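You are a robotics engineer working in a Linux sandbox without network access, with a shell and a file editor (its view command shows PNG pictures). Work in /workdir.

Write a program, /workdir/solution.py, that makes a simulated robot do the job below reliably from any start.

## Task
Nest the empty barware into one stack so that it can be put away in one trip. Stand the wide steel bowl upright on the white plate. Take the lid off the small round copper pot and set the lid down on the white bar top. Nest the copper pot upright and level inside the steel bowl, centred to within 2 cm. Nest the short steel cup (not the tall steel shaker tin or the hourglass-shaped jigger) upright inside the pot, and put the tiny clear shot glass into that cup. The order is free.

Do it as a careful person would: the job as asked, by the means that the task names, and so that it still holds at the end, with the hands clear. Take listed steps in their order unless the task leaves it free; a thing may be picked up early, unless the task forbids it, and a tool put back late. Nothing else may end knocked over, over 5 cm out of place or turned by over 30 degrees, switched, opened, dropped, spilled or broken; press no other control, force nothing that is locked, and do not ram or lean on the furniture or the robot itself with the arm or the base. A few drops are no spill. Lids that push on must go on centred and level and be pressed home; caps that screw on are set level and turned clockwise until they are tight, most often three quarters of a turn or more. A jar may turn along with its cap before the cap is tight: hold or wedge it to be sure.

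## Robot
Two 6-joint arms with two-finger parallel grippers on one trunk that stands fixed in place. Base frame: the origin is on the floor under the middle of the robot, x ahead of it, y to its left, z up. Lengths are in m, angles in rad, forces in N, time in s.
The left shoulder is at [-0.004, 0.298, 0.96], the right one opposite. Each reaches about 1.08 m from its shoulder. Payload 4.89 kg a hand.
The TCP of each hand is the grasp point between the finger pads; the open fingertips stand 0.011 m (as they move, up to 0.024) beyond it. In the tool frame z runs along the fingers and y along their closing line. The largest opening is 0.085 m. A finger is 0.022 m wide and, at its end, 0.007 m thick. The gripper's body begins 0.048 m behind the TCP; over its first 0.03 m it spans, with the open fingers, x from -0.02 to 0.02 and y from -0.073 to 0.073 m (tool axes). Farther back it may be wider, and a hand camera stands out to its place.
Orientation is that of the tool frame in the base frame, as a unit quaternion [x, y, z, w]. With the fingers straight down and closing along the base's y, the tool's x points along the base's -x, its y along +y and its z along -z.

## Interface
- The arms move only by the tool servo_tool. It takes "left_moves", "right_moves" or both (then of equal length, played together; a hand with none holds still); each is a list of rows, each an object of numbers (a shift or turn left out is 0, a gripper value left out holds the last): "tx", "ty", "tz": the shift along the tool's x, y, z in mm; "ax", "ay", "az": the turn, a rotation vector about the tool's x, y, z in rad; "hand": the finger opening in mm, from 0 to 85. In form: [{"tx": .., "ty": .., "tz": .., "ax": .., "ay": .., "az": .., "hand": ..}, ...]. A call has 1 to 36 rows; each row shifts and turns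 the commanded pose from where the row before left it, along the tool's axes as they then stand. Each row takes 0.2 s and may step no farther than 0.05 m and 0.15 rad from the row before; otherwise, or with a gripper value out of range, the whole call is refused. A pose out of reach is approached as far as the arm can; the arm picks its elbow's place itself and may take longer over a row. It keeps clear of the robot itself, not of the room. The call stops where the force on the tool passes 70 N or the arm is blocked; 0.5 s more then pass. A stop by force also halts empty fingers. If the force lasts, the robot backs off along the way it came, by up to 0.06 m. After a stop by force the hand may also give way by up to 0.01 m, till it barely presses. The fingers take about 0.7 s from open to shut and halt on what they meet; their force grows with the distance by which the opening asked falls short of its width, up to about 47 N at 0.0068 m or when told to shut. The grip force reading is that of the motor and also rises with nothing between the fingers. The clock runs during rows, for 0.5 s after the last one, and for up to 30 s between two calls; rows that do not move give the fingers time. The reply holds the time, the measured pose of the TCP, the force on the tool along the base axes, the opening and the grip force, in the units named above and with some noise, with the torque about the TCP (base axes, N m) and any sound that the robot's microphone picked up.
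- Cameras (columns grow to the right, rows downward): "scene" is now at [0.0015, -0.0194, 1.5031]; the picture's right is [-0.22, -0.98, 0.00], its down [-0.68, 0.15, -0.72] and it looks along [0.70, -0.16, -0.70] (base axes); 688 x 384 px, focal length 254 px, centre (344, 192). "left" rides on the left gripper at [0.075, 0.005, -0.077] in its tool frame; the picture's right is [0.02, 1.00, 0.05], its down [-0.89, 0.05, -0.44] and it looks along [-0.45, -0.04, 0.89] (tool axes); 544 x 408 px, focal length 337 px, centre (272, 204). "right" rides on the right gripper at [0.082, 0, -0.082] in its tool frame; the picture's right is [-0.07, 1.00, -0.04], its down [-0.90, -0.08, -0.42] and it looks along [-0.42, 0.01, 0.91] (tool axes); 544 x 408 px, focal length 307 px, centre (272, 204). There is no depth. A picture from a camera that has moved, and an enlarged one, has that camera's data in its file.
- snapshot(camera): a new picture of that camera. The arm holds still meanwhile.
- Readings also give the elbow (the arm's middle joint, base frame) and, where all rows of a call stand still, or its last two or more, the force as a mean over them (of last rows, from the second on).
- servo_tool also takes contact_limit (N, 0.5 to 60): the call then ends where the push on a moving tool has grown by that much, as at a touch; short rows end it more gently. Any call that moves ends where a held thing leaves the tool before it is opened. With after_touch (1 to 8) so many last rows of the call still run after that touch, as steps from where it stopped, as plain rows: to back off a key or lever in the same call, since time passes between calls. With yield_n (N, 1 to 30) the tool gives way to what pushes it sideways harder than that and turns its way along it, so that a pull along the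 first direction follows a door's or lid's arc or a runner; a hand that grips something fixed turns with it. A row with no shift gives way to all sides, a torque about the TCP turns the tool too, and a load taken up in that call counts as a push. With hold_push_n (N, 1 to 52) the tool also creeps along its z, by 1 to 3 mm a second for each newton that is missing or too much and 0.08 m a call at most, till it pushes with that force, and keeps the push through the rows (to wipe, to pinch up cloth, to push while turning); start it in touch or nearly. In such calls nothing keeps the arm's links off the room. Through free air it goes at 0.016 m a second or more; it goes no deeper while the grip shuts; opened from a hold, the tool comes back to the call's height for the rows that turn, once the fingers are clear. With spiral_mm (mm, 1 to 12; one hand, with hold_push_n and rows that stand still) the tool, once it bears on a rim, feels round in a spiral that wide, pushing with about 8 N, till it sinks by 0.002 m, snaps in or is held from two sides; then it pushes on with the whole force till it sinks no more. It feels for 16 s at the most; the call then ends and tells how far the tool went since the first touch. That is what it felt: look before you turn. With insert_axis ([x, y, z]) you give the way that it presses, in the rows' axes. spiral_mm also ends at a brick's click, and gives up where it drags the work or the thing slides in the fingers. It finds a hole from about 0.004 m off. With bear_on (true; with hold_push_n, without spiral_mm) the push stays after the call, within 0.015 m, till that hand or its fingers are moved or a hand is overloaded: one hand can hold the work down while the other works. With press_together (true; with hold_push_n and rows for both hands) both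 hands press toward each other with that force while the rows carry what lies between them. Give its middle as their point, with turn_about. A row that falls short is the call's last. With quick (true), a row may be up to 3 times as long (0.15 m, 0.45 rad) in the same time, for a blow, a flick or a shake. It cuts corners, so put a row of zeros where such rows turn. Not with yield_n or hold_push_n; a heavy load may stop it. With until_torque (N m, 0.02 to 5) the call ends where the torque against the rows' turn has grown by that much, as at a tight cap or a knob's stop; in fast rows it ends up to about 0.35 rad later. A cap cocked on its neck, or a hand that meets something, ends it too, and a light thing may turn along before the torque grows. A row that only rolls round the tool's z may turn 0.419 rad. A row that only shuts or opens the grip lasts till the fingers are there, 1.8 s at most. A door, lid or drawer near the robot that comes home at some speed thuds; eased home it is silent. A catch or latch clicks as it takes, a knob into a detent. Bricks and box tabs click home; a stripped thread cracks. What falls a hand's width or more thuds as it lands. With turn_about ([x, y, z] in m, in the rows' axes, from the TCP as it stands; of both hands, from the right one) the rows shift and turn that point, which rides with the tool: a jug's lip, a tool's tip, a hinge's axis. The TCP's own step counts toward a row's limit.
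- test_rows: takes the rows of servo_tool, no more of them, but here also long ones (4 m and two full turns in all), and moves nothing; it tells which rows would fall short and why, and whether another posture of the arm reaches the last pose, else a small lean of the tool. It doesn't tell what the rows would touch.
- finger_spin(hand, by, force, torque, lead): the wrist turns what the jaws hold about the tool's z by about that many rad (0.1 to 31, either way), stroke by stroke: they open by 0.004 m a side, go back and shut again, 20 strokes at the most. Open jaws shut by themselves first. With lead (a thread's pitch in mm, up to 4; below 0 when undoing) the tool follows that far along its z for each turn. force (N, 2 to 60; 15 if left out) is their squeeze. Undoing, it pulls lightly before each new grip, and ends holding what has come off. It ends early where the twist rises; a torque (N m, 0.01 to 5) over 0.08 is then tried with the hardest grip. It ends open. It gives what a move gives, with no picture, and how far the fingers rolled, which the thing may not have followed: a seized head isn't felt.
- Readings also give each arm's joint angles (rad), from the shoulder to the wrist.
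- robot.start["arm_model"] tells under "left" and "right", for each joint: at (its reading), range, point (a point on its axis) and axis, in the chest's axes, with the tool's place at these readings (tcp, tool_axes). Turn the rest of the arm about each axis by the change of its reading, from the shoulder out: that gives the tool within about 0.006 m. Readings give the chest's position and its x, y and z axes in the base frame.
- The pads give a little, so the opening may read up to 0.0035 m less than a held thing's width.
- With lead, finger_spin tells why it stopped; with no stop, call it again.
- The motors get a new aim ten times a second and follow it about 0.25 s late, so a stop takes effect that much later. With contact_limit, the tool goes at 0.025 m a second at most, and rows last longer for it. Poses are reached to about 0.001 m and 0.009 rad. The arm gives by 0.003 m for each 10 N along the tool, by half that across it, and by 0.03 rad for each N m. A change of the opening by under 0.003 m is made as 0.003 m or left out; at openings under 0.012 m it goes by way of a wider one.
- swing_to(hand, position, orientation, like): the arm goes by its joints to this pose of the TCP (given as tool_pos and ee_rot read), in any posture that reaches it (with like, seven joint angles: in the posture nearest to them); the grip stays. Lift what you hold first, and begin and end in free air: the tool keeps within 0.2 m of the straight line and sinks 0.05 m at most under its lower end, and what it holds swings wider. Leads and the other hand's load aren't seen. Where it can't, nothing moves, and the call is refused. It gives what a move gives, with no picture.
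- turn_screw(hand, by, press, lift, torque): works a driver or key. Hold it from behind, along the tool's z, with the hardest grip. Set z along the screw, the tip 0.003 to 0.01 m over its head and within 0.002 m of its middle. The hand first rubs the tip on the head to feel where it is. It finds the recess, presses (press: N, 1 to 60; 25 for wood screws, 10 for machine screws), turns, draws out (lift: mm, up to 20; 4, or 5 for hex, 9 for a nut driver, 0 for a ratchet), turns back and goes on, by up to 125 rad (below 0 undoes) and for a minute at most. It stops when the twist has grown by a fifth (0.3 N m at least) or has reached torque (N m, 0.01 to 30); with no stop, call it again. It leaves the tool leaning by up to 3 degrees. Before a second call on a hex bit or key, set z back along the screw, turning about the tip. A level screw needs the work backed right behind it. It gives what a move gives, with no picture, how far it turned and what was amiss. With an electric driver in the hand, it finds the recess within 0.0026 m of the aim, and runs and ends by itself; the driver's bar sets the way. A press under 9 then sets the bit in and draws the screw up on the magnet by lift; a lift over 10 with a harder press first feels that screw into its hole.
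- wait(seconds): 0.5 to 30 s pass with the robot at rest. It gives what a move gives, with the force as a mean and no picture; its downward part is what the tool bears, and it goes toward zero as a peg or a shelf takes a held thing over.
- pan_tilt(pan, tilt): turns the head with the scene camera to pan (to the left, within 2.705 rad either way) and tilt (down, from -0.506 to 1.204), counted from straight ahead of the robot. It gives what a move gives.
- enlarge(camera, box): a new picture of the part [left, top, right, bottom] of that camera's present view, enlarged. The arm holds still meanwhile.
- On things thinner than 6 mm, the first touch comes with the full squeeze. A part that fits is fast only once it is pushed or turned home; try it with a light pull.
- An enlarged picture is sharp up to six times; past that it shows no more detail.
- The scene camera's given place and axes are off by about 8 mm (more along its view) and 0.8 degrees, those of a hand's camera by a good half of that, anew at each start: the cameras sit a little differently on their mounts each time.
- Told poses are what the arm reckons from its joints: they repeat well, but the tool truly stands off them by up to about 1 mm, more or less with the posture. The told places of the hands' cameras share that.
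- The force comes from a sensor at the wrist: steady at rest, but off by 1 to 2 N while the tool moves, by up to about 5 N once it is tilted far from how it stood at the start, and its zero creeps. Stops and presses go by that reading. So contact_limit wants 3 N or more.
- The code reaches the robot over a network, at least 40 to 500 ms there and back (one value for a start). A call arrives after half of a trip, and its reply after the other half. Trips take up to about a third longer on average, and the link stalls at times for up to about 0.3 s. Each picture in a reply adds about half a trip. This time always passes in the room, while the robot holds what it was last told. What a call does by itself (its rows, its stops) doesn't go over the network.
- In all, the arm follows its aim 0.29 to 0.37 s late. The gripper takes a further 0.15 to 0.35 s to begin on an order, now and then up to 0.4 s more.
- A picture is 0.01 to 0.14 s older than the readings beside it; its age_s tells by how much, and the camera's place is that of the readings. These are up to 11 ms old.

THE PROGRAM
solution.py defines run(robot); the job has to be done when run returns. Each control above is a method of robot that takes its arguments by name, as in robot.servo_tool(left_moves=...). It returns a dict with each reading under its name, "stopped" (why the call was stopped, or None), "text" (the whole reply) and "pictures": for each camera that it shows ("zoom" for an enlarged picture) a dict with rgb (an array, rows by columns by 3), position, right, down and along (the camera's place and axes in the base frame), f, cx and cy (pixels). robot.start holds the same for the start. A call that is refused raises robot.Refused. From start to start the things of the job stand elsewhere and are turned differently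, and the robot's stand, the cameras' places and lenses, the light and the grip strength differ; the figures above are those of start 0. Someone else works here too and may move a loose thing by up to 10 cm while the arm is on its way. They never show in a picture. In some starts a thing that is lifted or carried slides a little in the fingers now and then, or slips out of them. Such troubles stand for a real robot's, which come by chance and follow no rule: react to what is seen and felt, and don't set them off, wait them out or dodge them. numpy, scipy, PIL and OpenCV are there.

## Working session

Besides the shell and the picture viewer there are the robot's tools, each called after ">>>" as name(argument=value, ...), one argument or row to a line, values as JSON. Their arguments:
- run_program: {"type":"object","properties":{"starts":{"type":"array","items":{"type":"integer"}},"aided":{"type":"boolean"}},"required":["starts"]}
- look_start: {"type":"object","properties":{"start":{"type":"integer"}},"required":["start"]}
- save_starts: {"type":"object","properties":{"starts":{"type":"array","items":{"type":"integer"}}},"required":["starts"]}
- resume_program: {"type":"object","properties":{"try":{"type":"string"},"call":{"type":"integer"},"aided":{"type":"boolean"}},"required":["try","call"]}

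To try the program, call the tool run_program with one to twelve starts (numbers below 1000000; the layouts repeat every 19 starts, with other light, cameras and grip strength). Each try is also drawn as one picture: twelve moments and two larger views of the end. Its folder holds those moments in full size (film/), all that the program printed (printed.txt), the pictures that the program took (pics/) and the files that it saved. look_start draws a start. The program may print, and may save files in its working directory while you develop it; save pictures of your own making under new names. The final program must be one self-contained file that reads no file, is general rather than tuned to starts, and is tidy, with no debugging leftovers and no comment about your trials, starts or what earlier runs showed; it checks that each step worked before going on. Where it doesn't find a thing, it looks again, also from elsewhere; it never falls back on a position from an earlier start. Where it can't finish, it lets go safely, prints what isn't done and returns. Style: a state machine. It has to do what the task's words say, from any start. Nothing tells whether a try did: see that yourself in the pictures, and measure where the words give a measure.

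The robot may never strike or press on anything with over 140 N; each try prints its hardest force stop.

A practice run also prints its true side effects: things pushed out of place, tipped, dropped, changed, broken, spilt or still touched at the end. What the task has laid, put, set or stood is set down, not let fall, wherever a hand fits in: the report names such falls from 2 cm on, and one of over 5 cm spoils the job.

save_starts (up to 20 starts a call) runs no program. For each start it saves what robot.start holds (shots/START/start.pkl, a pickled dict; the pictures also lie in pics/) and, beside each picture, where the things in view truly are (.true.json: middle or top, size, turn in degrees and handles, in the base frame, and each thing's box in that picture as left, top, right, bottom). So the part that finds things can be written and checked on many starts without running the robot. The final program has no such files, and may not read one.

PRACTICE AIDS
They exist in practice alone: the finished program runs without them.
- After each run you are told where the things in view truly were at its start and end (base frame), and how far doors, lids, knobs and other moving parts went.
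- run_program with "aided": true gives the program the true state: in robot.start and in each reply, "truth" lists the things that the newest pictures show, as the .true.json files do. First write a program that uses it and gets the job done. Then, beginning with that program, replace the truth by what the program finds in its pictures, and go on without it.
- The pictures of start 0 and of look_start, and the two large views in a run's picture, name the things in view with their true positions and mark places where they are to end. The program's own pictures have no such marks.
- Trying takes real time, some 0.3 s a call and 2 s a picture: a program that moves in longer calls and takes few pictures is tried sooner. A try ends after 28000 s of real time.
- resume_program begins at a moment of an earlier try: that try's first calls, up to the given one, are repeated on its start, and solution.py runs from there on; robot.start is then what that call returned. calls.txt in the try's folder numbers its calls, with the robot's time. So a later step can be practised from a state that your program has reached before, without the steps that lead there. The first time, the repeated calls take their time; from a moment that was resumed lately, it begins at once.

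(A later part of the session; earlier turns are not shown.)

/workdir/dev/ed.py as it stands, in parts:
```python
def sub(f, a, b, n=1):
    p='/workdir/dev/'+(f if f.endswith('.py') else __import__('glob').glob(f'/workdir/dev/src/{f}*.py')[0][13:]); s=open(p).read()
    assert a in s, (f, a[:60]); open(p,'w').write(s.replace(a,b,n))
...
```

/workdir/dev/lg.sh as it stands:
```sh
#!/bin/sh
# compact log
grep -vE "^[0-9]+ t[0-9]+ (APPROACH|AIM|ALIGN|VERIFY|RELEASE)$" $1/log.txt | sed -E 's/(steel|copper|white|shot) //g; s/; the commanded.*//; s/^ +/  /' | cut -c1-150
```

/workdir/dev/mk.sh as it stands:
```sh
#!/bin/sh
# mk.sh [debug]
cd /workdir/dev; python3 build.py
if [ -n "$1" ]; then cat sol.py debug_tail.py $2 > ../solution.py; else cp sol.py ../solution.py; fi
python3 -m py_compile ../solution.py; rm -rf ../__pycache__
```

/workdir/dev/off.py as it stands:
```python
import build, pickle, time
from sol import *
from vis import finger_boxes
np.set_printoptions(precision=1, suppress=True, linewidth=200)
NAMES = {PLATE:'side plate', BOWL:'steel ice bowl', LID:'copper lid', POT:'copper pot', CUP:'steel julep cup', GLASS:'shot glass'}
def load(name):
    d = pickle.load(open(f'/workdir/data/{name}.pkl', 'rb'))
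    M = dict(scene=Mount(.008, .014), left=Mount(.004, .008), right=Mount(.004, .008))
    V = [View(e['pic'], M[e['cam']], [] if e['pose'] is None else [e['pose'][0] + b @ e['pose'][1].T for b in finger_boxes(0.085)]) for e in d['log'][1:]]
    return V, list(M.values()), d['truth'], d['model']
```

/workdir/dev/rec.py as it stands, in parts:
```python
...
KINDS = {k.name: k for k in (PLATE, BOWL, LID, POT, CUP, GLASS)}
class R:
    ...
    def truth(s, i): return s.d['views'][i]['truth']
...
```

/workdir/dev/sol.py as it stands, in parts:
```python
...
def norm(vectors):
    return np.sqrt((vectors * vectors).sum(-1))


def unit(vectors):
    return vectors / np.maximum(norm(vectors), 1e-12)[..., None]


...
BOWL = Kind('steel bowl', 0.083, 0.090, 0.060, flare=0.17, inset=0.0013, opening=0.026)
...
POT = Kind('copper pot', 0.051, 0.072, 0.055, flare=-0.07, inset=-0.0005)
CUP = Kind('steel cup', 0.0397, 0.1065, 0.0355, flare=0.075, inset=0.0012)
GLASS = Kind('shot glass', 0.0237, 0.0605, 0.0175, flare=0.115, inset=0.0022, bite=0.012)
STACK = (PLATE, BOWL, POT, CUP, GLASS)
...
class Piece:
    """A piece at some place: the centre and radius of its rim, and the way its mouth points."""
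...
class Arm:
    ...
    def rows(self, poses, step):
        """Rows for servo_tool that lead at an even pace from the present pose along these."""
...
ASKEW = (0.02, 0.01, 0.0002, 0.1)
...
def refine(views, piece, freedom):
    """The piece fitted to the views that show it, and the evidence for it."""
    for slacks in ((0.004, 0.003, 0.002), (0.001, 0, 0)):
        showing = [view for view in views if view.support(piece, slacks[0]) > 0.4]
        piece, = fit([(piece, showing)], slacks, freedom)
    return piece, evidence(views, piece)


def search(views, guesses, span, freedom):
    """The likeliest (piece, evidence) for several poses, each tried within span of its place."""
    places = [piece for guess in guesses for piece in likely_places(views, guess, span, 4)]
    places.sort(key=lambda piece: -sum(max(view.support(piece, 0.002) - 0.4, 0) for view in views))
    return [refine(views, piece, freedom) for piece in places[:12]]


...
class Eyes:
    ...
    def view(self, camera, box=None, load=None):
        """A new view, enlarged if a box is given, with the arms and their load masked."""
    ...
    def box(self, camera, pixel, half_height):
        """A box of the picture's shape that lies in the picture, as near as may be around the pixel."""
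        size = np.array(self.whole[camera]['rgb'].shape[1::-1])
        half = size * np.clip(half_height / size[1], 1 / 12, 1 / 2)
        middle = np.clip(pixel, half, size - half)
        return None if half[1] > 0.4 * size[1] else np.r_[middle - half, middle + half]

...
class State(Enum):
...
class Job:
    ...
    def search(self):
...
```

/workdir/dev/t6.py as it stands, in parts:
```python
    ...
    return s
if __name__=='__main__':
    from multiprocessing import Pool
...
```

```bash
cd /workdir/dev && cat ed.py build.py && python3 build.py && awk 'length>120{print FILENAME":"FNR": "length": "$0}' sol.py; cat > lint.py <<'E'
import ast,re,sys,collections
src=open(sys.argv[1]).read(); t=ast.parse(src)
used=collections.Counter()
for n in ast.walk(t):
    if isinstance(n,ast.Name) and isinstance(n.ctx,ast.Load): used[n.id]+=1
    if isinstance(n,ast.Attribute) and isinstance(n.ctx,ast.Load): used[n.attr]+=1
for n in ast.walk(t):
    names=[]
    if isinstance(n,(ast.FunctionDef,ast.ClassDef)): names=[n.name]
    if isinstance(n,(ast.Import,ast.ImportFrom)): names=[a.asname or a.name for a in n.names]
    if isinstance(n,ast.Name) and isinstance(n.ctx,ast.Store): names=[n.id]
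    if isinstance(n,ast.Attribute) and isinstance(n.ctx,ast.Store): names=[n.attr]
    for x in names:
        if not used[x] and not x.startswith('_'): print('unused',x,n.lineno)
for f in ast.walk(t):
    if isinstance(f,ast.FunctionDef):
        loads={n.id for n in ast.walk(f) if isinstance(n,ast.Name) and isinstance(n.ctx,ast.Load)}
        st={n.id for n in ast.walk(f) if isinstance(n,ast.Name) and isinstance(n.ctx,ast.Store)}|{a.arg for a in f.args.args}
        for x in st-loads-{'_','self','cls'}: print('local unused',f.name,x)
E
python3 lint.py sol.py; cat debug_tail.py; cat sm.py
```

```text
def sub(f, a, b, n=1):
    p='/workdir/dev/'+(f if f.endswith('.py') else __import__('glob').glob(f'/workdir/dev/src/{f}*.py')[0][13:]); s=open(p).read()
    assert a in s, (f, a[:60]); open(p,'w').write(s.replace(a,b,n))
def cut(f, a, b, new):
    p=__import__('glob').glob(f'/workdir/dev/src/{f}*.py')[0]; s=open(p).read(); i=s.index(a); j=s.index(b,i)
    open(p,'w').write(s[:i]+new+s[j:])
import glob
open('/workdir/dev/sol.py','w').write(''.join(open(f).read() for f in sorted(glob.glob('/workdir/dev/src/p*.py'))).rstrip()+'\n')
sol.py:311: 121:         moves = {f'{each.side}_moves': (own + [{}] * (count - len(own)))[first:first + 36] for each, own in rows.items()}
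sol.py:874: 122:     """The cheapest (plan, cost) out of takes, as (cost of each spin, arm, hold, opening), and goals, as (piece, cost)."""
sol.py:899: 121:     """The next (plan, cost) for a piece: into the stack, or onto the bar top to be left, righted or taken anew there."""
sol.py:1051: 127:                 views += [self.view('scene', self.box('scene', (lens['cx'] + side * lens['f'], lens['cy']), 0.335 * lens['f']))
unused choose 1129
unused approach 1139
unused aim 1146
unused grasp 1157
unused align 1182
unused verify 1226
unused sweep 1246
unused inspect 1251
unused give_up 1260


# ======== dev only
import pickle as _pk, time as _tm, traceback as _tb
_N = {PLATE:'side plate', BOWL:'steel ice bowl', LID:'copper lid', POT:'copper pot', CUP:'steel julep cup', GLASS:'shot glass'}
_L, _T, _V, _S = [], {}, [], dict(calls=0, t=0)
def _f(a, k=1000, d=1): return '[' + ' '.join(f'{x*k:.{d}f}' for x in np.ravel(a)) + ']'
class _Spy:
    def __init__(s, r): s.r = r; s.start = r.start; s.Refused = r.Refused; s.note(r.start)
    def note(s, rep):
        t = rep.get('truth') or []
        for x in (t.get('things', []) if isinstance(t, dict) else t):
            if 'centre' in x or x['name'] not in _T: _T[x['name']] = x
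        _S['t'] = rep.get('t', _S['t'])
        for k, v in rep.items():
            if k not in s.start and k != 'taken' and 'times; it' not in k and 'mean force' not in k and 'joints allow' not in k and 'as much as was asked' not in str(v): _L.append(f'     ! {k}: {str(v)[:110]}')
        return rep
    def __getattr__(s, n):
        def call(**kw):
            _S['calls'] += 1
            return s.note(getattr(s.r, n)(**kw))
        return call
_vi = View.__init__
def _vinit(s, picture, mount, covers=()):
    _vi(s, picture, mount, covers); s.id = len(_V)
    _V.append(dict(pic={**picture, 'rgb': cv2.imencode('.png', np.asarray(picture['rgb'], np.uint8))[1]}, cam=[k for k, m in _S['job'].eyes.mounts.items() if m is mount][0], covers=covers, truth=dict(_T)))
View.__init__ = _vinit
def _err(p):
    t = _T.get(_N[p.kind])
    return f"err {_f(p.middle - t['centre'])} tilt {np.degrees(np.arccos(min(p.axis[2], 1))):.0f}/{t['tilt']}" if t else f"at {_f(p.middle, 1, 3)} tilt {np.degrees(np.arccos(min(p.axis[2], 1))):.0f}"
_lo = Job.locate; _LOC = []
def _locate(s, kind, *a, **k):
    n = len(_V); last = s.bar.pieces[kind]; ev = globals()['evidence']; seen = []
    def spy(views, piece): seen[:] = views; return ev(views, piece)
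    globals()['evidence'] = spy
    try: m = _lo(s, kind, *a, **k)
    finally: globals()['evidence'] = ev
    p = s.bar.pieces[kind]
    _LOC.append(dict(state=_S['state'], kind=kind.name, last=(last.centre, last.radius, last.axis), views=[v.id for v in seen]))
    _L.append(f"     locate {kind.name} v{seen[0].id if seen else ''} {'None' if m is None else round(m*1000, 1)} " + ' '.join(f"{_V[v.id]['cam'][0]}{v.support(p):.2f}" for v in seen) + ' ' + _err(p))
    return m
Job.locate = _locate
def _wrap(name):
    f = getattr(Job, name)
    def g(s):
        _S['state'] = name; i = len(_L); _L.append(f"{_S['calls']} t{_S['t']:.0f} {name.upper()}"); t0 = _tm.process_time(); n = len(_V)
        try: r = f(s); p = s.plan
        except Exception: _L.append(_tb.format_exc()); raise
        if _tm.process_time() - t0 > 2: _L[i] += f' cpu{_tm.process_time()-t0:.0f}'
        if name == 'choose' and s.kind: _L[i] += f" {s.kind.name} {p.arm.side} spins {_f(p.spins, 1)} lean {p.hold.axes[0,2]:.2f} goal {_f(p.goal.centre, 1, 3)} into {p.into and p.into.name}"
        if name == 'grasp': _L[i] += f" w {p.arm.width*1000:.1f} off {_f(p.arm.pose.place - p.tool(s.piece, 0).place)}"
        if name in ('carry', 'lower') and s.holding: _L[i] += f" w {p.arm.width*1000:.1f} off {_f(p.arm.pose.place - p.rest_pose().place)} held {_err(p.held(p.arm.pose))}"
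        if name == 'lower' and _T: _L[i] += f" foot {(_T[_N[s.kind]]['centre'][2] - _T[_N[s.kind]]['size'][2]/2 - _T['white bar top']['top'][2])*1000:.0f}"
        if name == 'search': _L[i] += f' v{n} -> {r.name} ' + _err(s.bar.pieces[_S['missing']])
        if name == 'survey' and s.bar: _L[i] += f' level {s.bar.level:.4f}'
        _S['missing'] = s.missing
        return r
    setattr(Job, name, g)
for _s in State:
    if _s is not State.DONE: _wrap(_s.name.lower())
_pm = plan_move
def plan_move(*a):
    r = _pm(*a); _L[-1] += f' c{r[1]:.1f}'; return r
_fs = Bar.find_stray; _STRAY = []
def _find_stray(s, views, kind, place):
    p = _fs(s, views, kind, place); _STRAY.append((kind.name, [v.id for v in views], place))
    if p: _L.append('     stray ' + ' '.join(f'{v.support(p):.2f}' for v in views) + f' = {evidence(views, p):.2f}')
    return p
Bar.find_stray = _find_stray
def _prepare(job): pass
def run(robot):
    job = _S['job'] = Job(_Spy(robot))
    try: _prepare(job); job.run()
    except Exception: _L.append(_tb.format_exc()); print(_L[-1][-600:])
    finally:
        open('log.txt', 'w').write('\n'.join(_L) + '\n')
        b = job.bar
        _pk.dump(dict(views=_V, locates=_LOC, strays=_STRAY, mounts={k: m.error for k, m in job.eyes.mounts.items()}, model=robot.start.get('arm_model'),
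                      bar=b and {**{k: v for k, v in vars(b).items() if k not in ('distance', 'pieces', 'views')}, 'pieces': {k.name: (p.centre, p.radius, p.axis) for k, p in b.pieces.items()}}), open('rec.pkl', 'wb'))
import sys,re,glob
# one-line summary per run: state letters and anomalies
for d in sorted(glob.glob(f'/workdir/runs/{sys.argv[1]}_*'), key=lambda x:int(x.split('start')[1])):
    out=[]; worst=0
    for l in open(d+'/log.txt'):
        l=re.sub(r'(steel|copper|white|shot) ','',l.strip())
        if m:=re.search(r'CHOOSE c(\S+)(?: cpu\d+)? (\w+) (\w)\w+ .*lean (\S+) .*into (\w+)',l): out.append(f"| {m[2]}{'>aside' if m[5]=='None' and m[2]!='lid' else ''} {m[3]}"+(f' c{m[1]}' if float(m[1])>4 else ''))
        elif m:=re.search(r'locate (\w+) v(\d*) (\S+) (.*?)(?:err|at) \[(.*)\] tilt (\d+)',l):
            ev=sum(max(float(x[1:])-.5,0) for x in m[4].split())
            if m[3]=='None' or float(m[3])>(16 if m[1]=='glass' else 5): out.append(f'{m[1]}~{m[3]}')
            if m[3]!='None' and ev<0.4: out.append(f'weak:{m[1]}v{m[2]}={ev:.2f}')
            if 'err' in l and m[3]!='None': worst=max(worst,*[abs(float(x)) for x in m[5].split()[:2]])
        elif m:=re.search(r'GRASP.* w (\S+) off \[\S+ \S+ (\S+)\]',l):
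            if abs(float(m[2]))>3.5 or not 2<float(m[1])<14: out.append(f'grasp(w{m[1]},z{m[2]})')
        elif m:=re.search(r'LOWER.* off \[\S+ \S+ (\S+)\](?:.*foot (\S+))?',l):
            if abs(float(m[1]))>3.5: out.append(f'low{m[1]}'+(f'/f{m[2]}' if m[2] else ''))
        elif m:=re.search(r'stopped in row (\d+).*: (.{22})',l): out.append(f'SLIP{m[1]}' if 'held thing' in l else f'STOP({m[2]})')
        elif 'out of reach' in l: out.append('reach'+re.search(r'joint (\d)|$',l).group(0)[-1:])
        elif l.startswith('!'): out.append(l[:30])
        elif m:=re.search(r'SEARCH.*-> (\w+).*tilt (\S+)',l): out.append(f'SEARCH({m[2]})' if m[1]!='SWEEP' else f'SEARCH-fail({m[2]})')
        elif m:=re.search(r'stray .*= (\S+)',l): out.append('ev'+m[1])
        elif re.search('GIVE_UP|Error',l): out.append(l[:80])
    print(d.split('start')[1],f'e{worst:.1f}',' '.join(out))
```

```bash
cd /workdir/dev && python3 - <<'E'
from ed import sub
sub('p2', """    count = max(map(len, rows.values()))
    arm = next(iter(rows))
    for first in range(0, count, 36):
        moves = {f'{each.side}_moves': (own + [{}] * (count - len(own)))[first:first + 36] for each, own in rows.items()}
        reply = arm.robot.servo_tool(**moves, **limits)
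""", """    count = max(map(len, rows.values()))
    moves = {f'{arm.side}_moves': own + [{}] * (count - len(own)) for arm, own in rows.items()}
    arm = next(iter(rows))
    for first in range(0, count, MOST_ROWS):
        reply = arm.robot.servo_tool(**{name: own[first:first + MOST_ROWS] for name, own in moves.items()}, **limits)
""")
sub('p1', "WIDEST = 0.085  # opening of the fingers\n", "WIDEST = 0.085  # opening of the fingers\nMOST_ROWS = 36  # in one call of servo_tool\n")
sub('p5', '''"""The cheapest (plan, cost) out of takes, as (cost of each spin, arm, hold, opening), and goals, as (piece, cost)."""''',
 '''"""The cheapest (plan, cost); a take is (cost of each spin, arm, hold, opening), a goal is (piece, cost)."""''')
sub('p5', '''"""The next (plan, cost) for a piece: into the stack, or onto the bar top to be left, righted or taken anew there."""''',
 '''"""The next (plan, cost) for a piece: into the stack, or onto the bar top to be left, righted or taken anew."""''')
sub('p6', """            if not views:
                self.robot.pan_tilt(pan=0, tilt=0.55)
                lens = self.whole['scene'] = self.robot.snapshot(camera='scene')['pictures']['scene']
                views += [self.view('scene', self.box('scene', (lens['cx'] + side * lens['f'], lens['cy']), 0.335 * lens['f']))
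                          for side in (-0.48, 0.48)]
            views += [self.view(side) for side in self.arms]
        return views
""", """            views = (views or self.overview()) + [self.view(side) for side in self.arms]
        return views
""")
sub('p6', """    def survey(self):
        \"\"\"Views of the whole bar from""", """    def overview(self):
        \"\"\"Turn the head to the bar; returns enlarged views of its left and right half.\"\"\"
        self.robot.pan_tilt(pan=0, tilt=0.55)
        lens = self.whole['scene'] = self.robot.snapshot(camera='scene')['pictures']['scene']
        return [self.view('scene', self.box('scene', (lens['cx'] + side * lens['f'], lens['cy']), 0.335 * lens['f']))
                for side in (-0.48, 0.48)]

    def survey(self):
        \"\"\"Views of the whole bar from""")
sub('p4', '''        """Note a piece's new place; what is nested in it has gone along, and the covered pot with its lid."""''',
'''        """Note a piece's new place; what is nested in it has gone along, and the covered pot with its lid.

        With whole_stack, so has what it is nested in.
        """''')
sub('p6', """PATIENCE = {State.SURVEY: 3, State.APPROACH: 9, State.AIM: 24, State.CARRY: 12, State.ALIGN: 14,
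            State.SEARCH: 9, State.SWEEP: 4, State.INSPECT: 4}  # visits to a state for the sake of one piece
""", """
# How often a state may be entered for the sake of one piece before the job is given up.
PATIENCE = {State.SURVEY: 3, State.APPROACH: 9, State.AIM: 24, State.CARRY: 12, State.ALIGN: 14,
            State.SEARCH: 9, State.SWEEP: 4, State.INSPECT: 4}
""")
sub('p6', "# where it has been searched for, and last where it is to be", "# where it has been searched for; the last place is the next to search")
sub('p6', "has_far_wall", "pinched_far_wall", 2)
E
./mk.sh debug; awk 'length>120{print FILENAME":"FNR": "length": "$0}' sol.py; ./lg.sh ../runs/021_start57 | head -40; cat rec.py
```

```text
0 t0 SURVEY cpu5 level 0.8990
25 t30 CHOOSE c0.4 bowl right spins [0.0 1.3] lean 0.00 goal [0.745 -0.054 0.995] into plate
  locate bowl v16 0.8 s1.00 r0.88 l0.00 err [0.6 1.0 0.6] tilt 0/0
29 t39 GRASP w 4.0 off [0.8 0.6 -1.0]
34 t45 CARRY w 4.0 off [0.0 0.5 55.0] held err [-1.7 -3.0 -2.6] tilt 0/2
  locate plate v22 0.4 s0.87 r0.58 l0.62 err [1.4 0.9 0.5] tilt 0/0
38 t50 LOWER w 4.0 off [0.4 -0.1 0.7] held err [-1.8 -3.2 -2.5] tilt 1/3 foot 11
  locate bowl v25 6.2 s0.98 r1.00 l0.75 err [0.3 0.4 1.9] tilt 2/2
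44 t59 CHOOSE c8.4 lid left spins [3.9 4.7] lean 0.30 goal [0.720 0.430 0.908] into None
  locate lid v28 0.7 s0.85 r0.90 l1.00 err [0.8 0.5 -10.2] tilt 0/0
49 t69 GRASP w 12.8 off [0.1 -0.5 0.3]
52 t77 CARRY w 12.8 off [-0.8 -0.0 23.0] held err [0.2 0.9 -9.5] tilt 0/0
53 t83 LOWER w 12.8 off [-0.5 -0.1 0.6] held err [0.4 0.9 -9.9] tilt 0/0 foot 1
  locate lid v31 1.3 s0.90 r0.00 l1.00 err [0.4 0.1 -10.0] tilt 2/0
59 t89 CHOOSE c8.5 pot left spins [0.5 2.9] lean -0.30 goal [0.746 -0.053 0.981] into bowl
  locate pot v34 0.3 s1.00 r0.90 l1.00 err [0.8 0.6 0.7] tilt 0/0
63 t95 GRASP w 6.0 off [0.1 0.0 -0.5]
68 t102 CARRY w 6.0 off [-2.9 -0.2 135.8] held err [-4.4 2.1 -1.3] tilt 1/1
  locate bowl v40 0.4 s1.00 r0.99 l0.42 err [0.1 0.1 1.9] tilt 2/2
72 t109 LOWER w 5.6 off [-0.7 1.2 2.6] held err [-6.1 2.5 -1.2] tilt 0/4 foot 15
  locate pot v43 6.5 s0.94 r1.00 l1.00 err [0.2 -0.2 0.3] tilt 2/2
78 t122 CHOOSE c0.0 cup right spins [3.1 3.4] lean 0.00 goal [0.749 -0.057 1.020] into pot
  locate cup v46 0.6 s1.00 r1.00 l0.45 err [1.2 0.4 -0.1] tilt 0/0
83 t131 GRASP w 5.2 off [-0.0 -0.9 -0.4]
88 t137 CARRY w 5.2 off [0.3 -0.5 131.4] held err [0.1 -0.7 0.6] tilt 0/0
  locate pot v52 1.3 s0.99 r0.99 l0.61 err [1.2 0.5 0.2] tilt 2/2
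92 t142 LOWER w 5.2 off [0.9 0.7 3.9] held err [-0.2 -0.5 0.2] tilt 0/0 foot 18
  locate cup v55 4.8 s1.00 r1.00 l0.00 err [0.6 -0.2 0.7] tilt 3/2
99 t156 CHOOSE c0.2 glass right spins [2.9 3.4] lean 0.00 goal [0.748 -0.057 0.978] into cup
  locate glass v58 0.6 s1.00 r1.00 l1.00 err [1.1 0.6 -0.4] tilt 0/0
103 t161 GRASP w 6.4 off [-0.6 -0.2 0.3]
108 t167 CARRY w 6.4 off [0.0 -0.1 133.9] held err [-0.1 -0.7 -0.9] tilt 0/1
  locate cup v64 0.3 s0.99 r0.97 l0.00 err [0.5 -0.4 0.7] tilt 3/2
112 t171 LOWER w 6.4 off [0.9 -1.4 19.5] held err [0.3 -0.4 -0.4] tilt 0/1 foot 39
  locate glass v67 12.1 s0.33 r1.00 l0.00 err [-0.3 -0.1 -1.5] tilt 0/2
119 t187 CHOOSE
119 t187 INSPECT
  locate plate v70 0.5 s0.71 r0.66 l0.63 err [1.7 0.8 0.6] tilt 0/0
  locate bowl v70 0.6 s1.00 r1.00 l0.73 err [0.4 -0.3 1.8] tilt 2/2
  locate pot v70 1.1 s0.72 r0.70 l0.59 err [1.5 1.1 0.1] tilt 2/2
from off import *
import types
KINDS = {k.name: k for k in (PLATE, BOWL, LID, POT, CUP, GLASS)}
class R:
    def __init__(s, run):
        s.d = d = pickle.load(open(f'/workdir/runs/{run}/rec.pkl', 'rb'))
        s.M = dict(scene=Mount(.008, .014), left=Mount(.004, .008), right=Mount(.004, .008))
        for k, e in d['mounts'].items(): s.M[k].error = e
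        s.cache = {}
    def view(s, i):
        if i not in s.cache:
            v = s.d['views'][i]
            s.cache[i] = View({**v['pic'], 'rgb': cv2.imdecode(v['pic']['rgb'], 1)}, s.M[v['cam']], v['covers']); s.cache[i].cam = v['cam']; s.cache[i].id = i
        return s.cache[i]
    def truth(s, i): return s.d['views'][i]['truth']
    def arms(s):
        robot = types.SimpleNamespace(start={'arm_model': s.d['model'], 'chest position': [0, 0, 0.9598]})
        rd = {}
        arms = [Arm(robot, side, rd) for side in ('left', 'right')]
        for a in arms:
            p = a.mirrored(*REST); rd[a.side + '_tool_pos'] = p.place; rd[a.side + '_ee_rot'] = Rotation.from_matrix(p.axes).as_quat(); rd[a.side + '_width'] = .085
        return arms
    def bar(s):
        for m in s.M.values(): m.error = np.zeros(6)
        V = [s.view(i) for i in range(16)]
        return Bar(find_all(V, list(s.M.values())), V)
```

```bash
cd /workdir/dev && cat > t10.py <<'E'
import sys,glob,pickle,numpy as np
for r in sys.argv[1:]:
  for d in sorted(glob.glob(f'/workdir/runs/{r}_*'), key=lambda x:int(x.split('start')[1])):
    T=pickle.load(open(d+'/rec.pkl','rb'))['views'][-1]['truth']
    g=lambda n:np.array(T[n]['centre'])
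    top=T['white bar top']['top'][2]
    s=d.split('/')[-1]
    names=['side plate','steel ice bowl','copper pot','steel julep cup','shot glass']
    for a,b in zip(names,names[1:]):
        s+=f"  {b.split()[-1]} off {np.hypot(*(g(b)-g(a))[:2])*1000:4.1f} z {(g(b)[2]-top)*1000:.0f} t{T[b]['tilt']}"
    print(s)
E
python3 t10.py 019 020 021; grep -h "CARRY\|LOWER\|CHOOSE" ../runs/02[01]_*/log.txt | grep -A2 "steel bowl .* into white" | grep "CARRY" | sed 's/.*held//' | tr '\n' ';'
```

```text
019_start20  bowl off  0.0 z 52 t0  pot off  3.6 z 46 t0  cup off  7.2 z 68 t0  glass off  9.1 z 48 t0
019_start22  bowl off  0.0 z 52 t0  pot off  0.0 z 47 t0  cup off  5.1 z 69 t0  glass off  8.5 z 49 t0
019_start23  bowl off  0.0 z 52 t0  pot off  3.2 z 47 t0  cup off  5.8 z 69 t0  glass off  5.0 z 49 t0
019_start24  bowl off  0.0 z 52 t0  pot off  1.4 z 47 t0  cup off  4.1 z 69 t0  glass off  6.4 z 49 t0
019_start25  bowl off  0.0 z 52 t0  pot off  1.4 z 47 t0  cup off  6.0 z 69 t0  glass off  8.5 z 49 t0
019_start26  bowl off  0.0 z 52 t0  pot off  4.1 z 47 t0  cup off  1.0 z 69 t0  glass off  2.2 z 49 t0
019_start27  bowl off  0.0 z 51 t0  pot off  1.0 z 46 t0  cup off  5.4 z 68 t0  glass off  6.3 z 48 t0
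019_start28  bowl off  0.0 z 52 t0  pot off  2.2 z 46 t0  cup off  6.0 z 68 t0  glass off 10.0 z 48 t0
019_start29  bowl off  0.0 z 51 t0  pot off  3.2 z 46 t0  cup off  7.0 z 68 t0  glass off  7.2 z 48 t0
019_start30  bowl off  0.0 z 52 t0  pot off  0.0 z 46 t0  cup off  7.3 z 68 t0  glass off  9.0 z 48 t0
019_start31  bowl off  0.0 z 52 t0  pot off  0.0 z 46 t0  cup off  5.4 z 68 t0  glass off  8.9 z 48 t0
019_start32  bowl off  0.0 z 51 t0  pot off  2.2 z 46 t0  cup off  0.0 z 68 t0  glass off  8.2 z 48 t0
020_start33  bowl off  0.0 z 52 t0  pot off  2.0 z 46 t0  cup off  1.0 z 68 t0  glass off  1.0 z 48 t0
020_start34  bowl off  0.0 z 52 t0  pot off  1.4 z 47 t0  cup off  5.0 z 69 t0  glass off  9.5 z 49 t0
020_start35  bowl off  0.0 z 51 t0  pot off  1.4 z 46 t0  cup off  5.1 z 68 t0  glass off 11.0 z 48 t0
020_start36  bowl off  0.0 z 52 t0  pot off  1.4 z 47 t0  cup off  2.0 z 69 t0  glass off  1.4 z 49 t0
020_start37  bowl off  0.0 z 51 t0  pot off  2.2 z 46 t0  cup off  5.1 z 68 t0  glass off  6.3 z 48 t0
020_start38  bowl off  0.0 z 52 t0  pot off  6.3 z 47 t0  cup off  6.3 z 69 t0  glass off  8.1 z 49 t0
020_start39  bowl off  1.0 z 52 t0  pot off  1.4 z 46 t0  cup off  1.0 z 68 t0  glass off 352.6 z 30 t0
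020_start41  bowl off  0.0 z 52 t0  pot off  2.0 z 47 t0  cup off  1.0 z 69 t0  glass off  1.4 z 49 t0
020_start42  bowl off  0.0 z 52 t0  pot off  4.5 z 47 t0  cup off  2.2 z 69 t0  glass off  9.2 z 49 t0
020_start43  bowl off  1.0 z 52 t0  pot off  1.4 z 47 t0  cup off  4.1 z 69 t0  glass off  4.2 z 49 t0
020_start44  bowl off  0.0 z 52 t0  pot off  3.6 z 47 t0  cup off  6.1 z 69 t0  glass off 10.0 z 49 t0
020_start45  bowl off  0.0 z 52 t0  pot off  2.2 z 47 t0  cup off  7.3 z 69 t0  glass off  9.2 z 49 t0
021_start39  bowl off  0.0 z 52 t0  pot off  2.2 z 46 t0  cup off  3.6 z 68 t0  glass off  9.2 z 48 t0
021_start46  bowl off  0.0 z 51 t0  pot off  1.4 z 46 t0  cup off  3.2 z 68 t0  glass off  1.4 z 48 t0
021_start47  bowl off  0.0 z 52 t0  pot off  2.2 z 46 t0  cup off  6.3 z 68 t0  glass off 10.0 z 48 t0
021_start48  bowl off  0.0 z 51 t0  pot off  2.0 z 46 t0  cup off  5.0 z 68 t0  glass off  8.2 z 48 t0
021_start49  bowl off  0.0 z 52 t0  pot off  3.2 z 46 t0  cup off  7.1 z 68 t0  glass off  9.8 z 48 t0
021_start50  bowl off  0.0 z 51 t0  pot off  1.4 z 46 t0  cup off  5.4 z 68 t0  glass off  1.0 z 48 t0
021_start51  bowl off  0.0 z 51 t0  pot off  1.4 z 46 t0  cup off  3.6 z 68 t0  glass off  4.5 z 48 t0
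021_start52  bowl off  0.0 z 52 t0  pot off  4.0 z 46 t0  cup off  1.0 z 68 t0  glass off  7.1 z 48 t0
021_start53  bowl off  0.0 z 52 t0  pot off  1.4 z 47 t0  cup off  1.0 z 69 t0  glass off 10.0 z 49 t0
021_start54  bowl off  0.0 z 51 t0  pot off  2.0 z 46 t0  cup off  5.0 z 68 t0  glass off  9.4 z 48 t0
021_start57  bowl off  4.5 z 54 t2  pot off  5.0 z 49 t2  cup off  4.1 z 71 t2  glass off  8.5 z 51 t2
021_start58  bowl off  0.0 z 52 t0  pot off  3.2 z 46 t0  cup off  3.2 z 68 t0  glass off  7.2 z 48 t0
 err [3.0 -0.8 -1.6] tilt 1/3; err [-4.1 -1.5 0.5] tilt 0/2; err [1.9 2.1 -0.1] tilt 0/1; err [1.4 -2.1 3.2] tilt 1/2; err [1.0 -0.9 0.2] tilt 1/2; err [-2.6 -1.1 -2.2] tilt 0/2; err [-0.3 -1.9 0.8] tilt 0/2; err [-0.6 3.3 0.2] tilt 0/2; err [3.2 3.3 -0.9] tilt 1/2; err [4.3 3.5 0.4] tilt 1/1;34 t42 CARRY; err [-2.4 -1.2 -0.8] tilt 1/2; err [-2.2 0.6 -0.4] tilt 1/2; err [-1.5 -1.1 -0.8] tilt 0/2; err [-3.4 -0.7 -1.9] tilt 0/3; err [-0.9 -0.9 -1.9] tilt 1/2; err [-0.5 -0.9 -2.0] tilt 0/2; err [2.0 -2.2 4.7] tilt 1/2;34 t42 CARRY; err [3.0 -1.0 -0.9] tilt 1/2; err [-1.9 -0.2 4.6] tilt 1/2; err [-3.4 0.6 -0.5] tilt 1/2; err [-2.9 -1.8 -1.0] tilt 1/3; err [2.4 3.9 -1.1] tilt 0/1; err [-1.7 -3.0 -2.6] tilt 0/2; err [-0.3 -0.6 -0.0] tilt 0/1;
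```

```bash
cd /workdir/dev && cat > t11.py <<'E'
import sys,glob,re,numpy as np,collections
out=collections.defaultdict(list)
for r in sys.argv[1:]:
  for d in sorted(glob.glob(f'/workdir/runs/{r}_*')):
    cur=None
    for l in open(d+'/log.txt'):
        if m:=re.search(r'CHOOSE c\S+(?: cpu\d+)? (\w+ \w+) (\w+) spins \[(\S+) (\S+)\] lean (\S+) .*into (\w+)',l): cur=m
        elif (m:=re.search(r'CARRY.*held err \[(.*)\] tilt (\d+)/(\d+)',l)) and cur:
            e=-np.array(m[1].split(),float); s=float(cur[4])
            x=np.array([np.cos(s),np.sin(s)]); y=np.array([-np.sin(s),np.cos(s)])
            out[cur[1]].append((e[:2]@x,e[:2]@y,e[2],int(m[2]),int(m[3]),abs(float(cur[5]))))
np.set_printoptions(precision=1,suppress=True)
for k,v in out.items():
    v=np.array(v); print(k,len(v),'median',np.median(v,0),'p10',np.percentile(v,10,0),'p90',np.percentile(v,90,0))
E
python3 t11.py 019 020 021
```

```text
steel bowl 38 median [-1.1 -1.   0.6  0.   2.   0. ] p10 [-4.1 -1.9 -1.3  0.   1.   0. ] p90 [ 2.9 -0.1  2.1  1.   2.   0. ]
copper lid 36 median [ 0.   0.2 12.5  0.   0.   0. ] p10 [-0.8 -0.4 10.5  0.   0.   0. ] p90 [ 0.8  1.2 13.2  0.   2.   0.2]
copper pot 43 median [ 0.2  1.2 -0.1  0.   2.   0. ] p10 [-4.   0.4 -2.5  0.   0.   0. ] p90 [2.3 2.6 2.4 3.8 6.  0.3]
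steel cup 36 median [-0.  -0.7  0.4  1.   1.   0. ] p10 [-0.7 -1.1 -2.   0.   0.   0. ] p90 [0.9 0.  1.2 2.  2.  0. ]
shot glass 35 median [ 0.1 -0.4 -0.5  0.   2.   0. ] p10 [-0.7 -1.3 -3.2  0.   1.   0. ] p90 [1.2 0.4 1.2 3.  3.6 0.3]
```

```bash
cd /workdir/dev && cat off.py | head -20; cat > t12.py <<'E'
import sys,glob,collections
from rec import *
from multiprocessing import Pool
N={BOWL:'steel ice bowl',POT:'copper pot',CUP:'steel julep cup',GLASS:'shot glass'}
def one(d):
    r=R(d.split('/')[-1]); out=[]
    for l in r.d['locates']:
        if l['state']!='align' or not l['views']: continue
        kind=STACK[STACK.index(KINDS[l['kind']])+1]
        h=r.d['views'][l['views'][0]]['covers'][0]
        c,f=h[:12].mean(0),h[12:].mean(0)
        held=Piece(kind,c,norm(h[0]-c),unit(c-f))
        for i in l['views']: r.d['views'][i]['covers']=r.d['views'][i]['covers'][1:]
        V=[r.view(i) for i in l['views']]
        p,ev=refine(V,held,ASKEW)
        t=r.truth(l['views'][-1])[N[kind]]
        out.append((kind.name,d[-12:],norm((held.middle-t['centre'])[:2])*1000,norm((p.middle-t['centre'])[:2])*1000,(held.middle-t['centre'])[2]*1000,(p.middle-t['centre'])[2]*1000,np.degrees(np.arccos(p.axis[2])),t['tilt'],ev,norm((p.centre-held.centre))*1000))
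    return out
if __name__=='__main__':
    ds=[d for r in sys.argv[1:] for d in sorted(glob.glob(f'/workdir/runs/{r}_*'))]
    res=sorted(x for o in Pool(4).map(one,ds) for x in o)
    np.set_printoptions(precision=1,suppress=True)
    for k in N:
        v=np.array([x[2:] for x in res if x[0]==k.name])
        print(k.name,len(v),'before',np.percentile(v[:,0],[50,90,100]),'after',np.percentile(v[:,1],[50,90,100]),'z',np.percentile(abs(v[:,2]),[50,90,100]),np.percentile(abs(v[:,3]),[50,90,100]),'tilt err',np.percentile(abs(v[:,4]-v[:,5]),[50,90,100]),'ev',np.percentile(v[:,6],[0,10,50]))
    for x in res:
        if x[3]>2.5: print(x[:2],np.array(x[2:]))
E
nproc; time python3 t12.py 020 021
```

```text
import build, pickle, time
from sol import *
from vis import finger_boxes
np.set_printoptions(precision=1, suppress=True, linewidth=200)
NAMES = {PLATE:'side plate', BOWL:'steel ice bowl', LID:'copper lid', POT:'copper pot', CUP:'steel julep cup', GLASS:'shot glass'}
def load(name):
    d = pickle.load(open(f'/workdir/data/{name}.pkl', 'rb'))
    M = dict(scene=Mount(.008, .014), left=Mount(.004, .008), right=Mount(.004, .008))
    V = [View(e['pic'], M[e['cam']], [] if e['pose'] is None else [e['pose'][0] + b @ e['pose'][1].T for b in finger_boxes(0.085)]) for e in d['log'][1:]]
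    return V, list(M.values()), d['truth'], d['model']
2
steel bowl 24 before [2.9 4.5 5.5] after [1.9 3.  4.3] z [1.3 3.5 4.7] [0.7 1.9 2.3] tilt err [0.6 1.2 1.8] ev [0.2 0.5 1. ]
copper pot 24 before [2.  3.7 5.3] after [ 1.6  3.1 14.3] z [1.3 3.6 7.4] [0.5 1.4 7.7] tilt err [0.8 1.3 1.4] ev [0.2 0.4 0.9]
steel cup 24 before [1.  1.5 2.2] after [3.6 6.7 7.8] z [0.7 2.1 4.5] [1.6 3.1 3.9] tilt err [1.2 3.2 4.8] ev [0.  0.2 0.3]
shot glass 23 before [1.1 1.9 2.2] after [ 2.7  6.5 10.8] z [1.1 3.2 7.1] [1.2 2.9 4.4] tilt err [ 3.   6.7 12.8] ev [0.1 0.2 0.5]
('copper pot', '/020_start36') [ 1.8 14.3  7.4  7.7  1.2  1.   0.5 12.9]
('copper pot', '/020_start43') [ 2.1  2.5  1.7 -0.9  1.2  0.   0.9  2.8]
('copper pot', '/021_start51') [ 2.4  3.3 -2.2 -0.8  1.4  0.   0.7  1.6]
('copper pot', '/021_start57') [ 4.9  3.6 -1.3  0.2  2.8  2.   0.2  2.7]
('shot glass', '/020_start35') [ 0.7  3.3 -1.6 -2.4  5.6  2.   0.6  1.5]
('shot glass', '/020_start37') [2.2 4.1 0.8 1.7 0.6 1.  0.4 2.3]
('shot glass', '/020_start41') [ 1.1  3.6 -0.9 -1.1  6.4  1.   0.5  2.5]
('shot glass', '/020_start42') [ 1.3  2.5  0.5 -0.1  6.3  6.   0.4  2.5]
('shot glass', '/020_start45') [ 0.1  3.5 -0.5 -3.   8.1  3.   0.4  2.8]
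('shot glass', '/021_start48') [ 0.8  7.   7.1  3.8 11.6  3.   0.7  4.3]
('shot glass', '/021_start49') [ 1.7 10.8 -1.1 -4.4 13.8  1.   0.1  8. ]
('shot glass', '/021_start50') [ 0.3  7.9 -0.9 -0.1  8.1  1.   0.4  4.8]
('shot glass', '/021_start51') [ 1.5  2.7 -2.1 -1.9  7.1  2.   0.6  3.3]
('shot glass', '/021_start52') [1.1 3.  0.8 2.6 3.6 3.  0.5 3.2]
('shot glass', '/021_start54') [1.7 4.5 0.3 1.3 2.8 2.  0.1 3.6]
('shot glass', '/021_start57') [ 0.7  3.2 -0.9 -1.5  5.6  1.   0.3  1.8]
('shot glass', '/021_start58') [1.5 2.9 3.4 2.  2.8 1.  0.1 1.6]
('steel bowl', '/020_start37') [1.4 3.  0.2 0.7 1.6 2.  1.  2.9]
('steel bowl', '/020_start43') [ 5.5  3.1  0.4 -0.2  2.4  1.   0.5  7.3]
('steel bowl', '/020_start45') [ 2.3  3.  -0.4 -0.7  2.3  2.   1.   5. ]
('steel bowl', '/021_start51') [ 2.   4.3  3.6 -2.3  3.8  2.   0.5  6.7]
('steel cup', '/020_start33') [ 0.5  5.5 -0.5  3.3  3.8  4.   0.2  6.8]
('steel cup', '/020_start34') [1.1 2.7 2.8 0.3 1.9 2.  0.2 3. ]
('steel cup', '/020_start35') [ 1.8  2.9 -1.1 -0.3  0.7  1.   0.4  3.2]
('steel cup', '/020_start36') [ 0.9  5.2 -0.8 -2.2  1.7  2.   0.6  3.3]
('steel cup', '/020_start37') [ 1.4  6.8  1.6 -2.7  4.8  0.   0.3  5. ]
('steel cup', '/020_start39') [1.  4.4 0.2 1.3 2.4 0.  0.4 3.2]
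('steel cup', '/020_start41') [0.9 7.2 4.5 1.8 2.8 0.  0.2 5.2]
('steel cup', '/020_start42') [ 0.6  3.3 -0.3  1.6  2.5  3.   0.2  3.7]
('steel cup', '/020_start43') [1.2 3.7 2.2 1.6 1.5 0.  0.2 3.8]
('steel cup', '/020_start44') [ 0.4  2.9 -1.  -1.9  1.9  2.   0.7  2. ]
('steel cup', '/020_start45') [ 0.7  3.6 -0.5 -0.5  1.1  1.   0.1  2.4]
('steel cup', '/021_start39') [ 1.1  5.1 -0.1  1.   2.8  0.   0.4  2.1]
('steel cup', '/021_start47') [ 2.2  2.9 -1.3 -2.5  2.   0.   0.5  3.4]
('steel cup', '/021_start48') [ 1.6  7.8 -0.7 -3.7  5.3  2.   0.2  3.5]
('steel cup', '/021_start50') [ 1.1  3.9 -0.4 -0.9  2.2  1.   0.5  3. ]
('steel cup', '/021_start51') [ 0.6  6.3 -0.9 -3.9  4.5  0.   0.3  4.1]
('steel cup', '/021_start52') [1.1 4.1 0.2 1.7 5.4 3.  0.2 3.7]
('steel cup', '/021_start54') [ 1.1  3.9 -0.8 -1.7  1.2  0.   0.7  2.9]
('steel cup', '/021_start57') [ 0.7  3.2 -0.4 -1.7  3.   0.   0.3  1.7]
('steel cup', '/021_start58') [ 0.8  3.2 -0.1 -0.4  2.2  2.   0.2  2.1]
real	0m6.745s
user	0m11.966s
sys	0m0.999s
```

```bash
cd /workdir/dev && for k in bowl pot cup; do echo $k; for d in ../runs/01[5-9]_* ../runs/02[01]_*; do [ -f $d/log.txt ] && grep -A1 "VERIFY" $d/log.txt | grep "locate [a-z]* $k" | sed 's/.*tilt //'; done | sort | uniq -c | tr '\n' ';'; echo; done
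```

```text
bowl
     34 0/0;     12 1/0;      1 1/2;      4 2/2;
pot
     39 0/0;     15 1/0;      1 2/2;
cup
      5 0/0;     29 1/0;      1 10/87;     12 2/0;      1 3/0;      1 3/2;      1 3/87;      1 4/87;
```

```bash
cd /workdir/dev && for d in ../runs/01[5-9]_* ../runs/02[01]_*; do [ -f $d/log.txt ] && grep -A1 "VERIFY" $d/log.txt | grep "cup.*/87\|bowl.*/2$" | sed "s|^|$d|"; done
```

```text
../runs/017_start10     locate steel cup v52 10.7 s0.30 r0.99 l0.23 err [951.2 1288.7 941.0] tilt 10/87
../runs/017_start2     locate steel cup v77 21.4 s1.00 r0.00 l0.00 err [941.1 -1968.1 937.7] tilt 3/87
../runs/017_start2     locate steel cup v83 14.4 s0.99 r0.06 l0.00 err [929.6 -1962.5 944.4] tilt 4/87
../runs/018_start12     locate steel bowl v22 6.4 s1.00 r1.00 l0.99 err [0.8 -0.1 2.1] tilt 2/2
../runs/019_start23     locate steel bowl v22 6.6 s0.98 r1.00 l0.99 err [0.5 -0.9 0.0] tilt 2/2
../runs/020_start42     locate steel bowl v25 6.3 s0.98 r1.00 l0.99 err [1.2 -0.6 -0.5] tilt 2/2
../runs/020_start43     locate steel bowl v25 7.3 s1.00 r1.00 l0.91 err [0.6 -1.5 0.4] tilt 1/2
../runs/021_start57     locate steel bowl v25 6.2 s0.98 r1.00 l0.75 err [0.3 0.4 1.9] tilt 2/2
```

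```bash
cd /workdir/dev && for s in 10 2; do echo == $s; grep -n "" ../runs/017_start$s/log.txt | grep -A22 "CHOOSE.*steel cup" | cut -c1-170 | tail -32; done
```

```text
== 10
53:90 t127 AIM
54:     locate steel cup v49 2.5 s0.25 r0.97 l0.29 err [949.7 1284.1 941.4] tilt 3/87
55:93 t127 GRASP w 0.0 off [0.5 -0.5 0.2]
56:95 t132 RELEASE
57:97 t136 VERIFY
58:     locate steel cup v52 10.7 s0.30 r0.99 l0.23 err [951.2 1288.7 941.0] tilt 10/87
59:100 t136 CHOOSE c0.3 steel cup right spins [1.0 0.8] lean 0.00 goal [0.787 -0.045 1.031] into copper pot
60:100 t136 APPROACH
61:101 t140 AIM
62:     locate steel cup v55 15.6 s0.15 r0.99 l0.06 err [948.1 1294.4 937.0] tilt 24/87
63:104 t140 CHOOSE c0.2 steel cup right spins [1.0 0.8] lean 0.00 goal [0.787 -0.045 1.031] into copper pot
64:104 t140 APPROACH
65:105 t144 AIM
66:     locate steel cup v58 44.4 s0.02 r0.88 l0.00 err [912.2 1275.6 940.5] tilt 28/87
67:108 t144 CHOOSE c0.3 steel cup right spins [4.2 3.4] lean 0.00 goal [0.787 -0.045 1.031] into copper pot
68:108 t144 APPROACH
69:109 t147 AIM
70:     locate steel cup v61 53.6 s0.02 r0.84 l0.00 err [916.3 1227.8 955.0] tilt 30/87
71:112 t147 CHOOSE c0.2 steel cup right spins [2.9 3.1] lean 0.00 goal [0.787 -0.045 1.031] into copper pot
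72:112 t147 APPROACH
73:113 t153 AIM
74:     locate steel cup v64 45.9 s0.08 r0.81 l0.00 err [873.9 1234.9 952.1] tilt 26/87
75:116 t153 CHOOSE c0.2 steel cup right spins [2.9 3.1] lean 0.00 goal [0.787 -0.045 1.031] into copper pot
76:116 t153 APPROACH
77:117 t156 AIM
78:     locate steel cup v67 29.3 s0.10 r0.90 l0.00 err [851.7 1247.6 953.3] tilt 26/87
79:120 t156 CHOOSE c0.2 steel cup right spins [1.0 0.8] lean 0.00 goal [0.787 -0.045 1.031] into copper pot
80:120 t156 APPROACH
81:121 t162 AIM
82:     locate steel cup v70 26.8 s0.00 r0.79 l0.00 err [834.2 1248.5 954.2] tilt 19/87
83:124 t162 CHOOSE c0.2 steel cup right spins [2.6 3.1] lean 0.00 goal [0.787 -0.045 1.031] into copper pot
84:124 t162 GIVE_UP
== 2
--
120:242 t415 CHOOSE c0.2 steel cup left spins [2.6 2.6] lean 0.00 goal [0.616 0.041 1.020] into copper pot
121:242 t415 APPROACH
122:243 t420 AIM
123:     locate steel cup v130 None s0.00 r0.00 l0.00 err [974.2 -802.7 903.5] tilt 2/87
124:246 t420 SEARCH v133 -> CHOOSE err [933.3 -936.0 902.1] tilt 3/87
125:250 t428 CHOOSE c10.6 copper lid left spins [1.3 0.5] lean 0.39 goal [0.720 0.580 0.908] into None
126:250 t428 APPROACH
127:251 t436 AIM
128:     locate copper lid v136 0.9 s1.00 r0.00 l0.99 err [-0.2 -1.1 -11.2] tilt 3/0
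129:254 t436 GRASP w 0.0 off [0.1 0.4 8.0]
130:257 t444 RELEASE
131:259 t448 VERIFY
132:     locate copper lid v139 2.8 s0.99 r0.00 l0.95 err [-2.1 -2.7 -9.7] tilt 3/0
133:262 t448 CHOOSE c12.3 copper lid left spins [1.3 2.6] lean 0.39 goal [0.720 0.580 0.908] into None
134:262 t448 APPROACH
135:264 t459 AIM
136:     locate copper lid v142 3.1 s0.99 r0.00 l1.00 err [-0.2 -0.2 -10.1] tilt 3/0
137:268 t462 AIM
138:     locate copper lid v145 0.4 s1.00 r0.00 l1.00 err [0.1 -0.2 -10.4] tilt 3/0
139:271 t462 GRASP w 0.0 off [-0.3 -1.1 6.6]
140:274 t471 RELEASE
141:276 t475 VERIFY
142:     locate copper lid v148 6.1 s0.99 r0.00 l1.00 err [0.2 -0.2 -11.8] tilt 3/0
--
173:322 t548 CHOOSE c0.2 steel cup left spins [2.6 2.6] lean 0.00 goal [0.616 0.041 1.020] into copper pot
174:322 t548 APPROACH
175:323 t554 AIM
176:     locate steel cup v172 None s0.00 r0.00 l0.00 err [933.3 -936.0 902.1] tilt 3/87
177:326 t554 SEARCH cpu7 v175 -> CHOOSE err [870.5 -755.5 952.5] tilt 4/87
178:356 t600 CHOOSE c2.3 copper lid left spins [0.3 0.3] lean 0.00 goal [0.840 0.490 0.908] into None
179:356 t600 GIVE_UP
```

```bash
cd /workdir
dev/mk.sh debug; tail -3 solution.py | cut -c1-100
```

```text
        b = job.bar
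        _pk.dump(dict(views=_V, locates=_LOC, strays=_STRAY, mounts={k: m.error for k, m in job.eyes
                      bar=b and {**{k: v for k, v in vars(b).items() if k not in ('distance', 'piece
```

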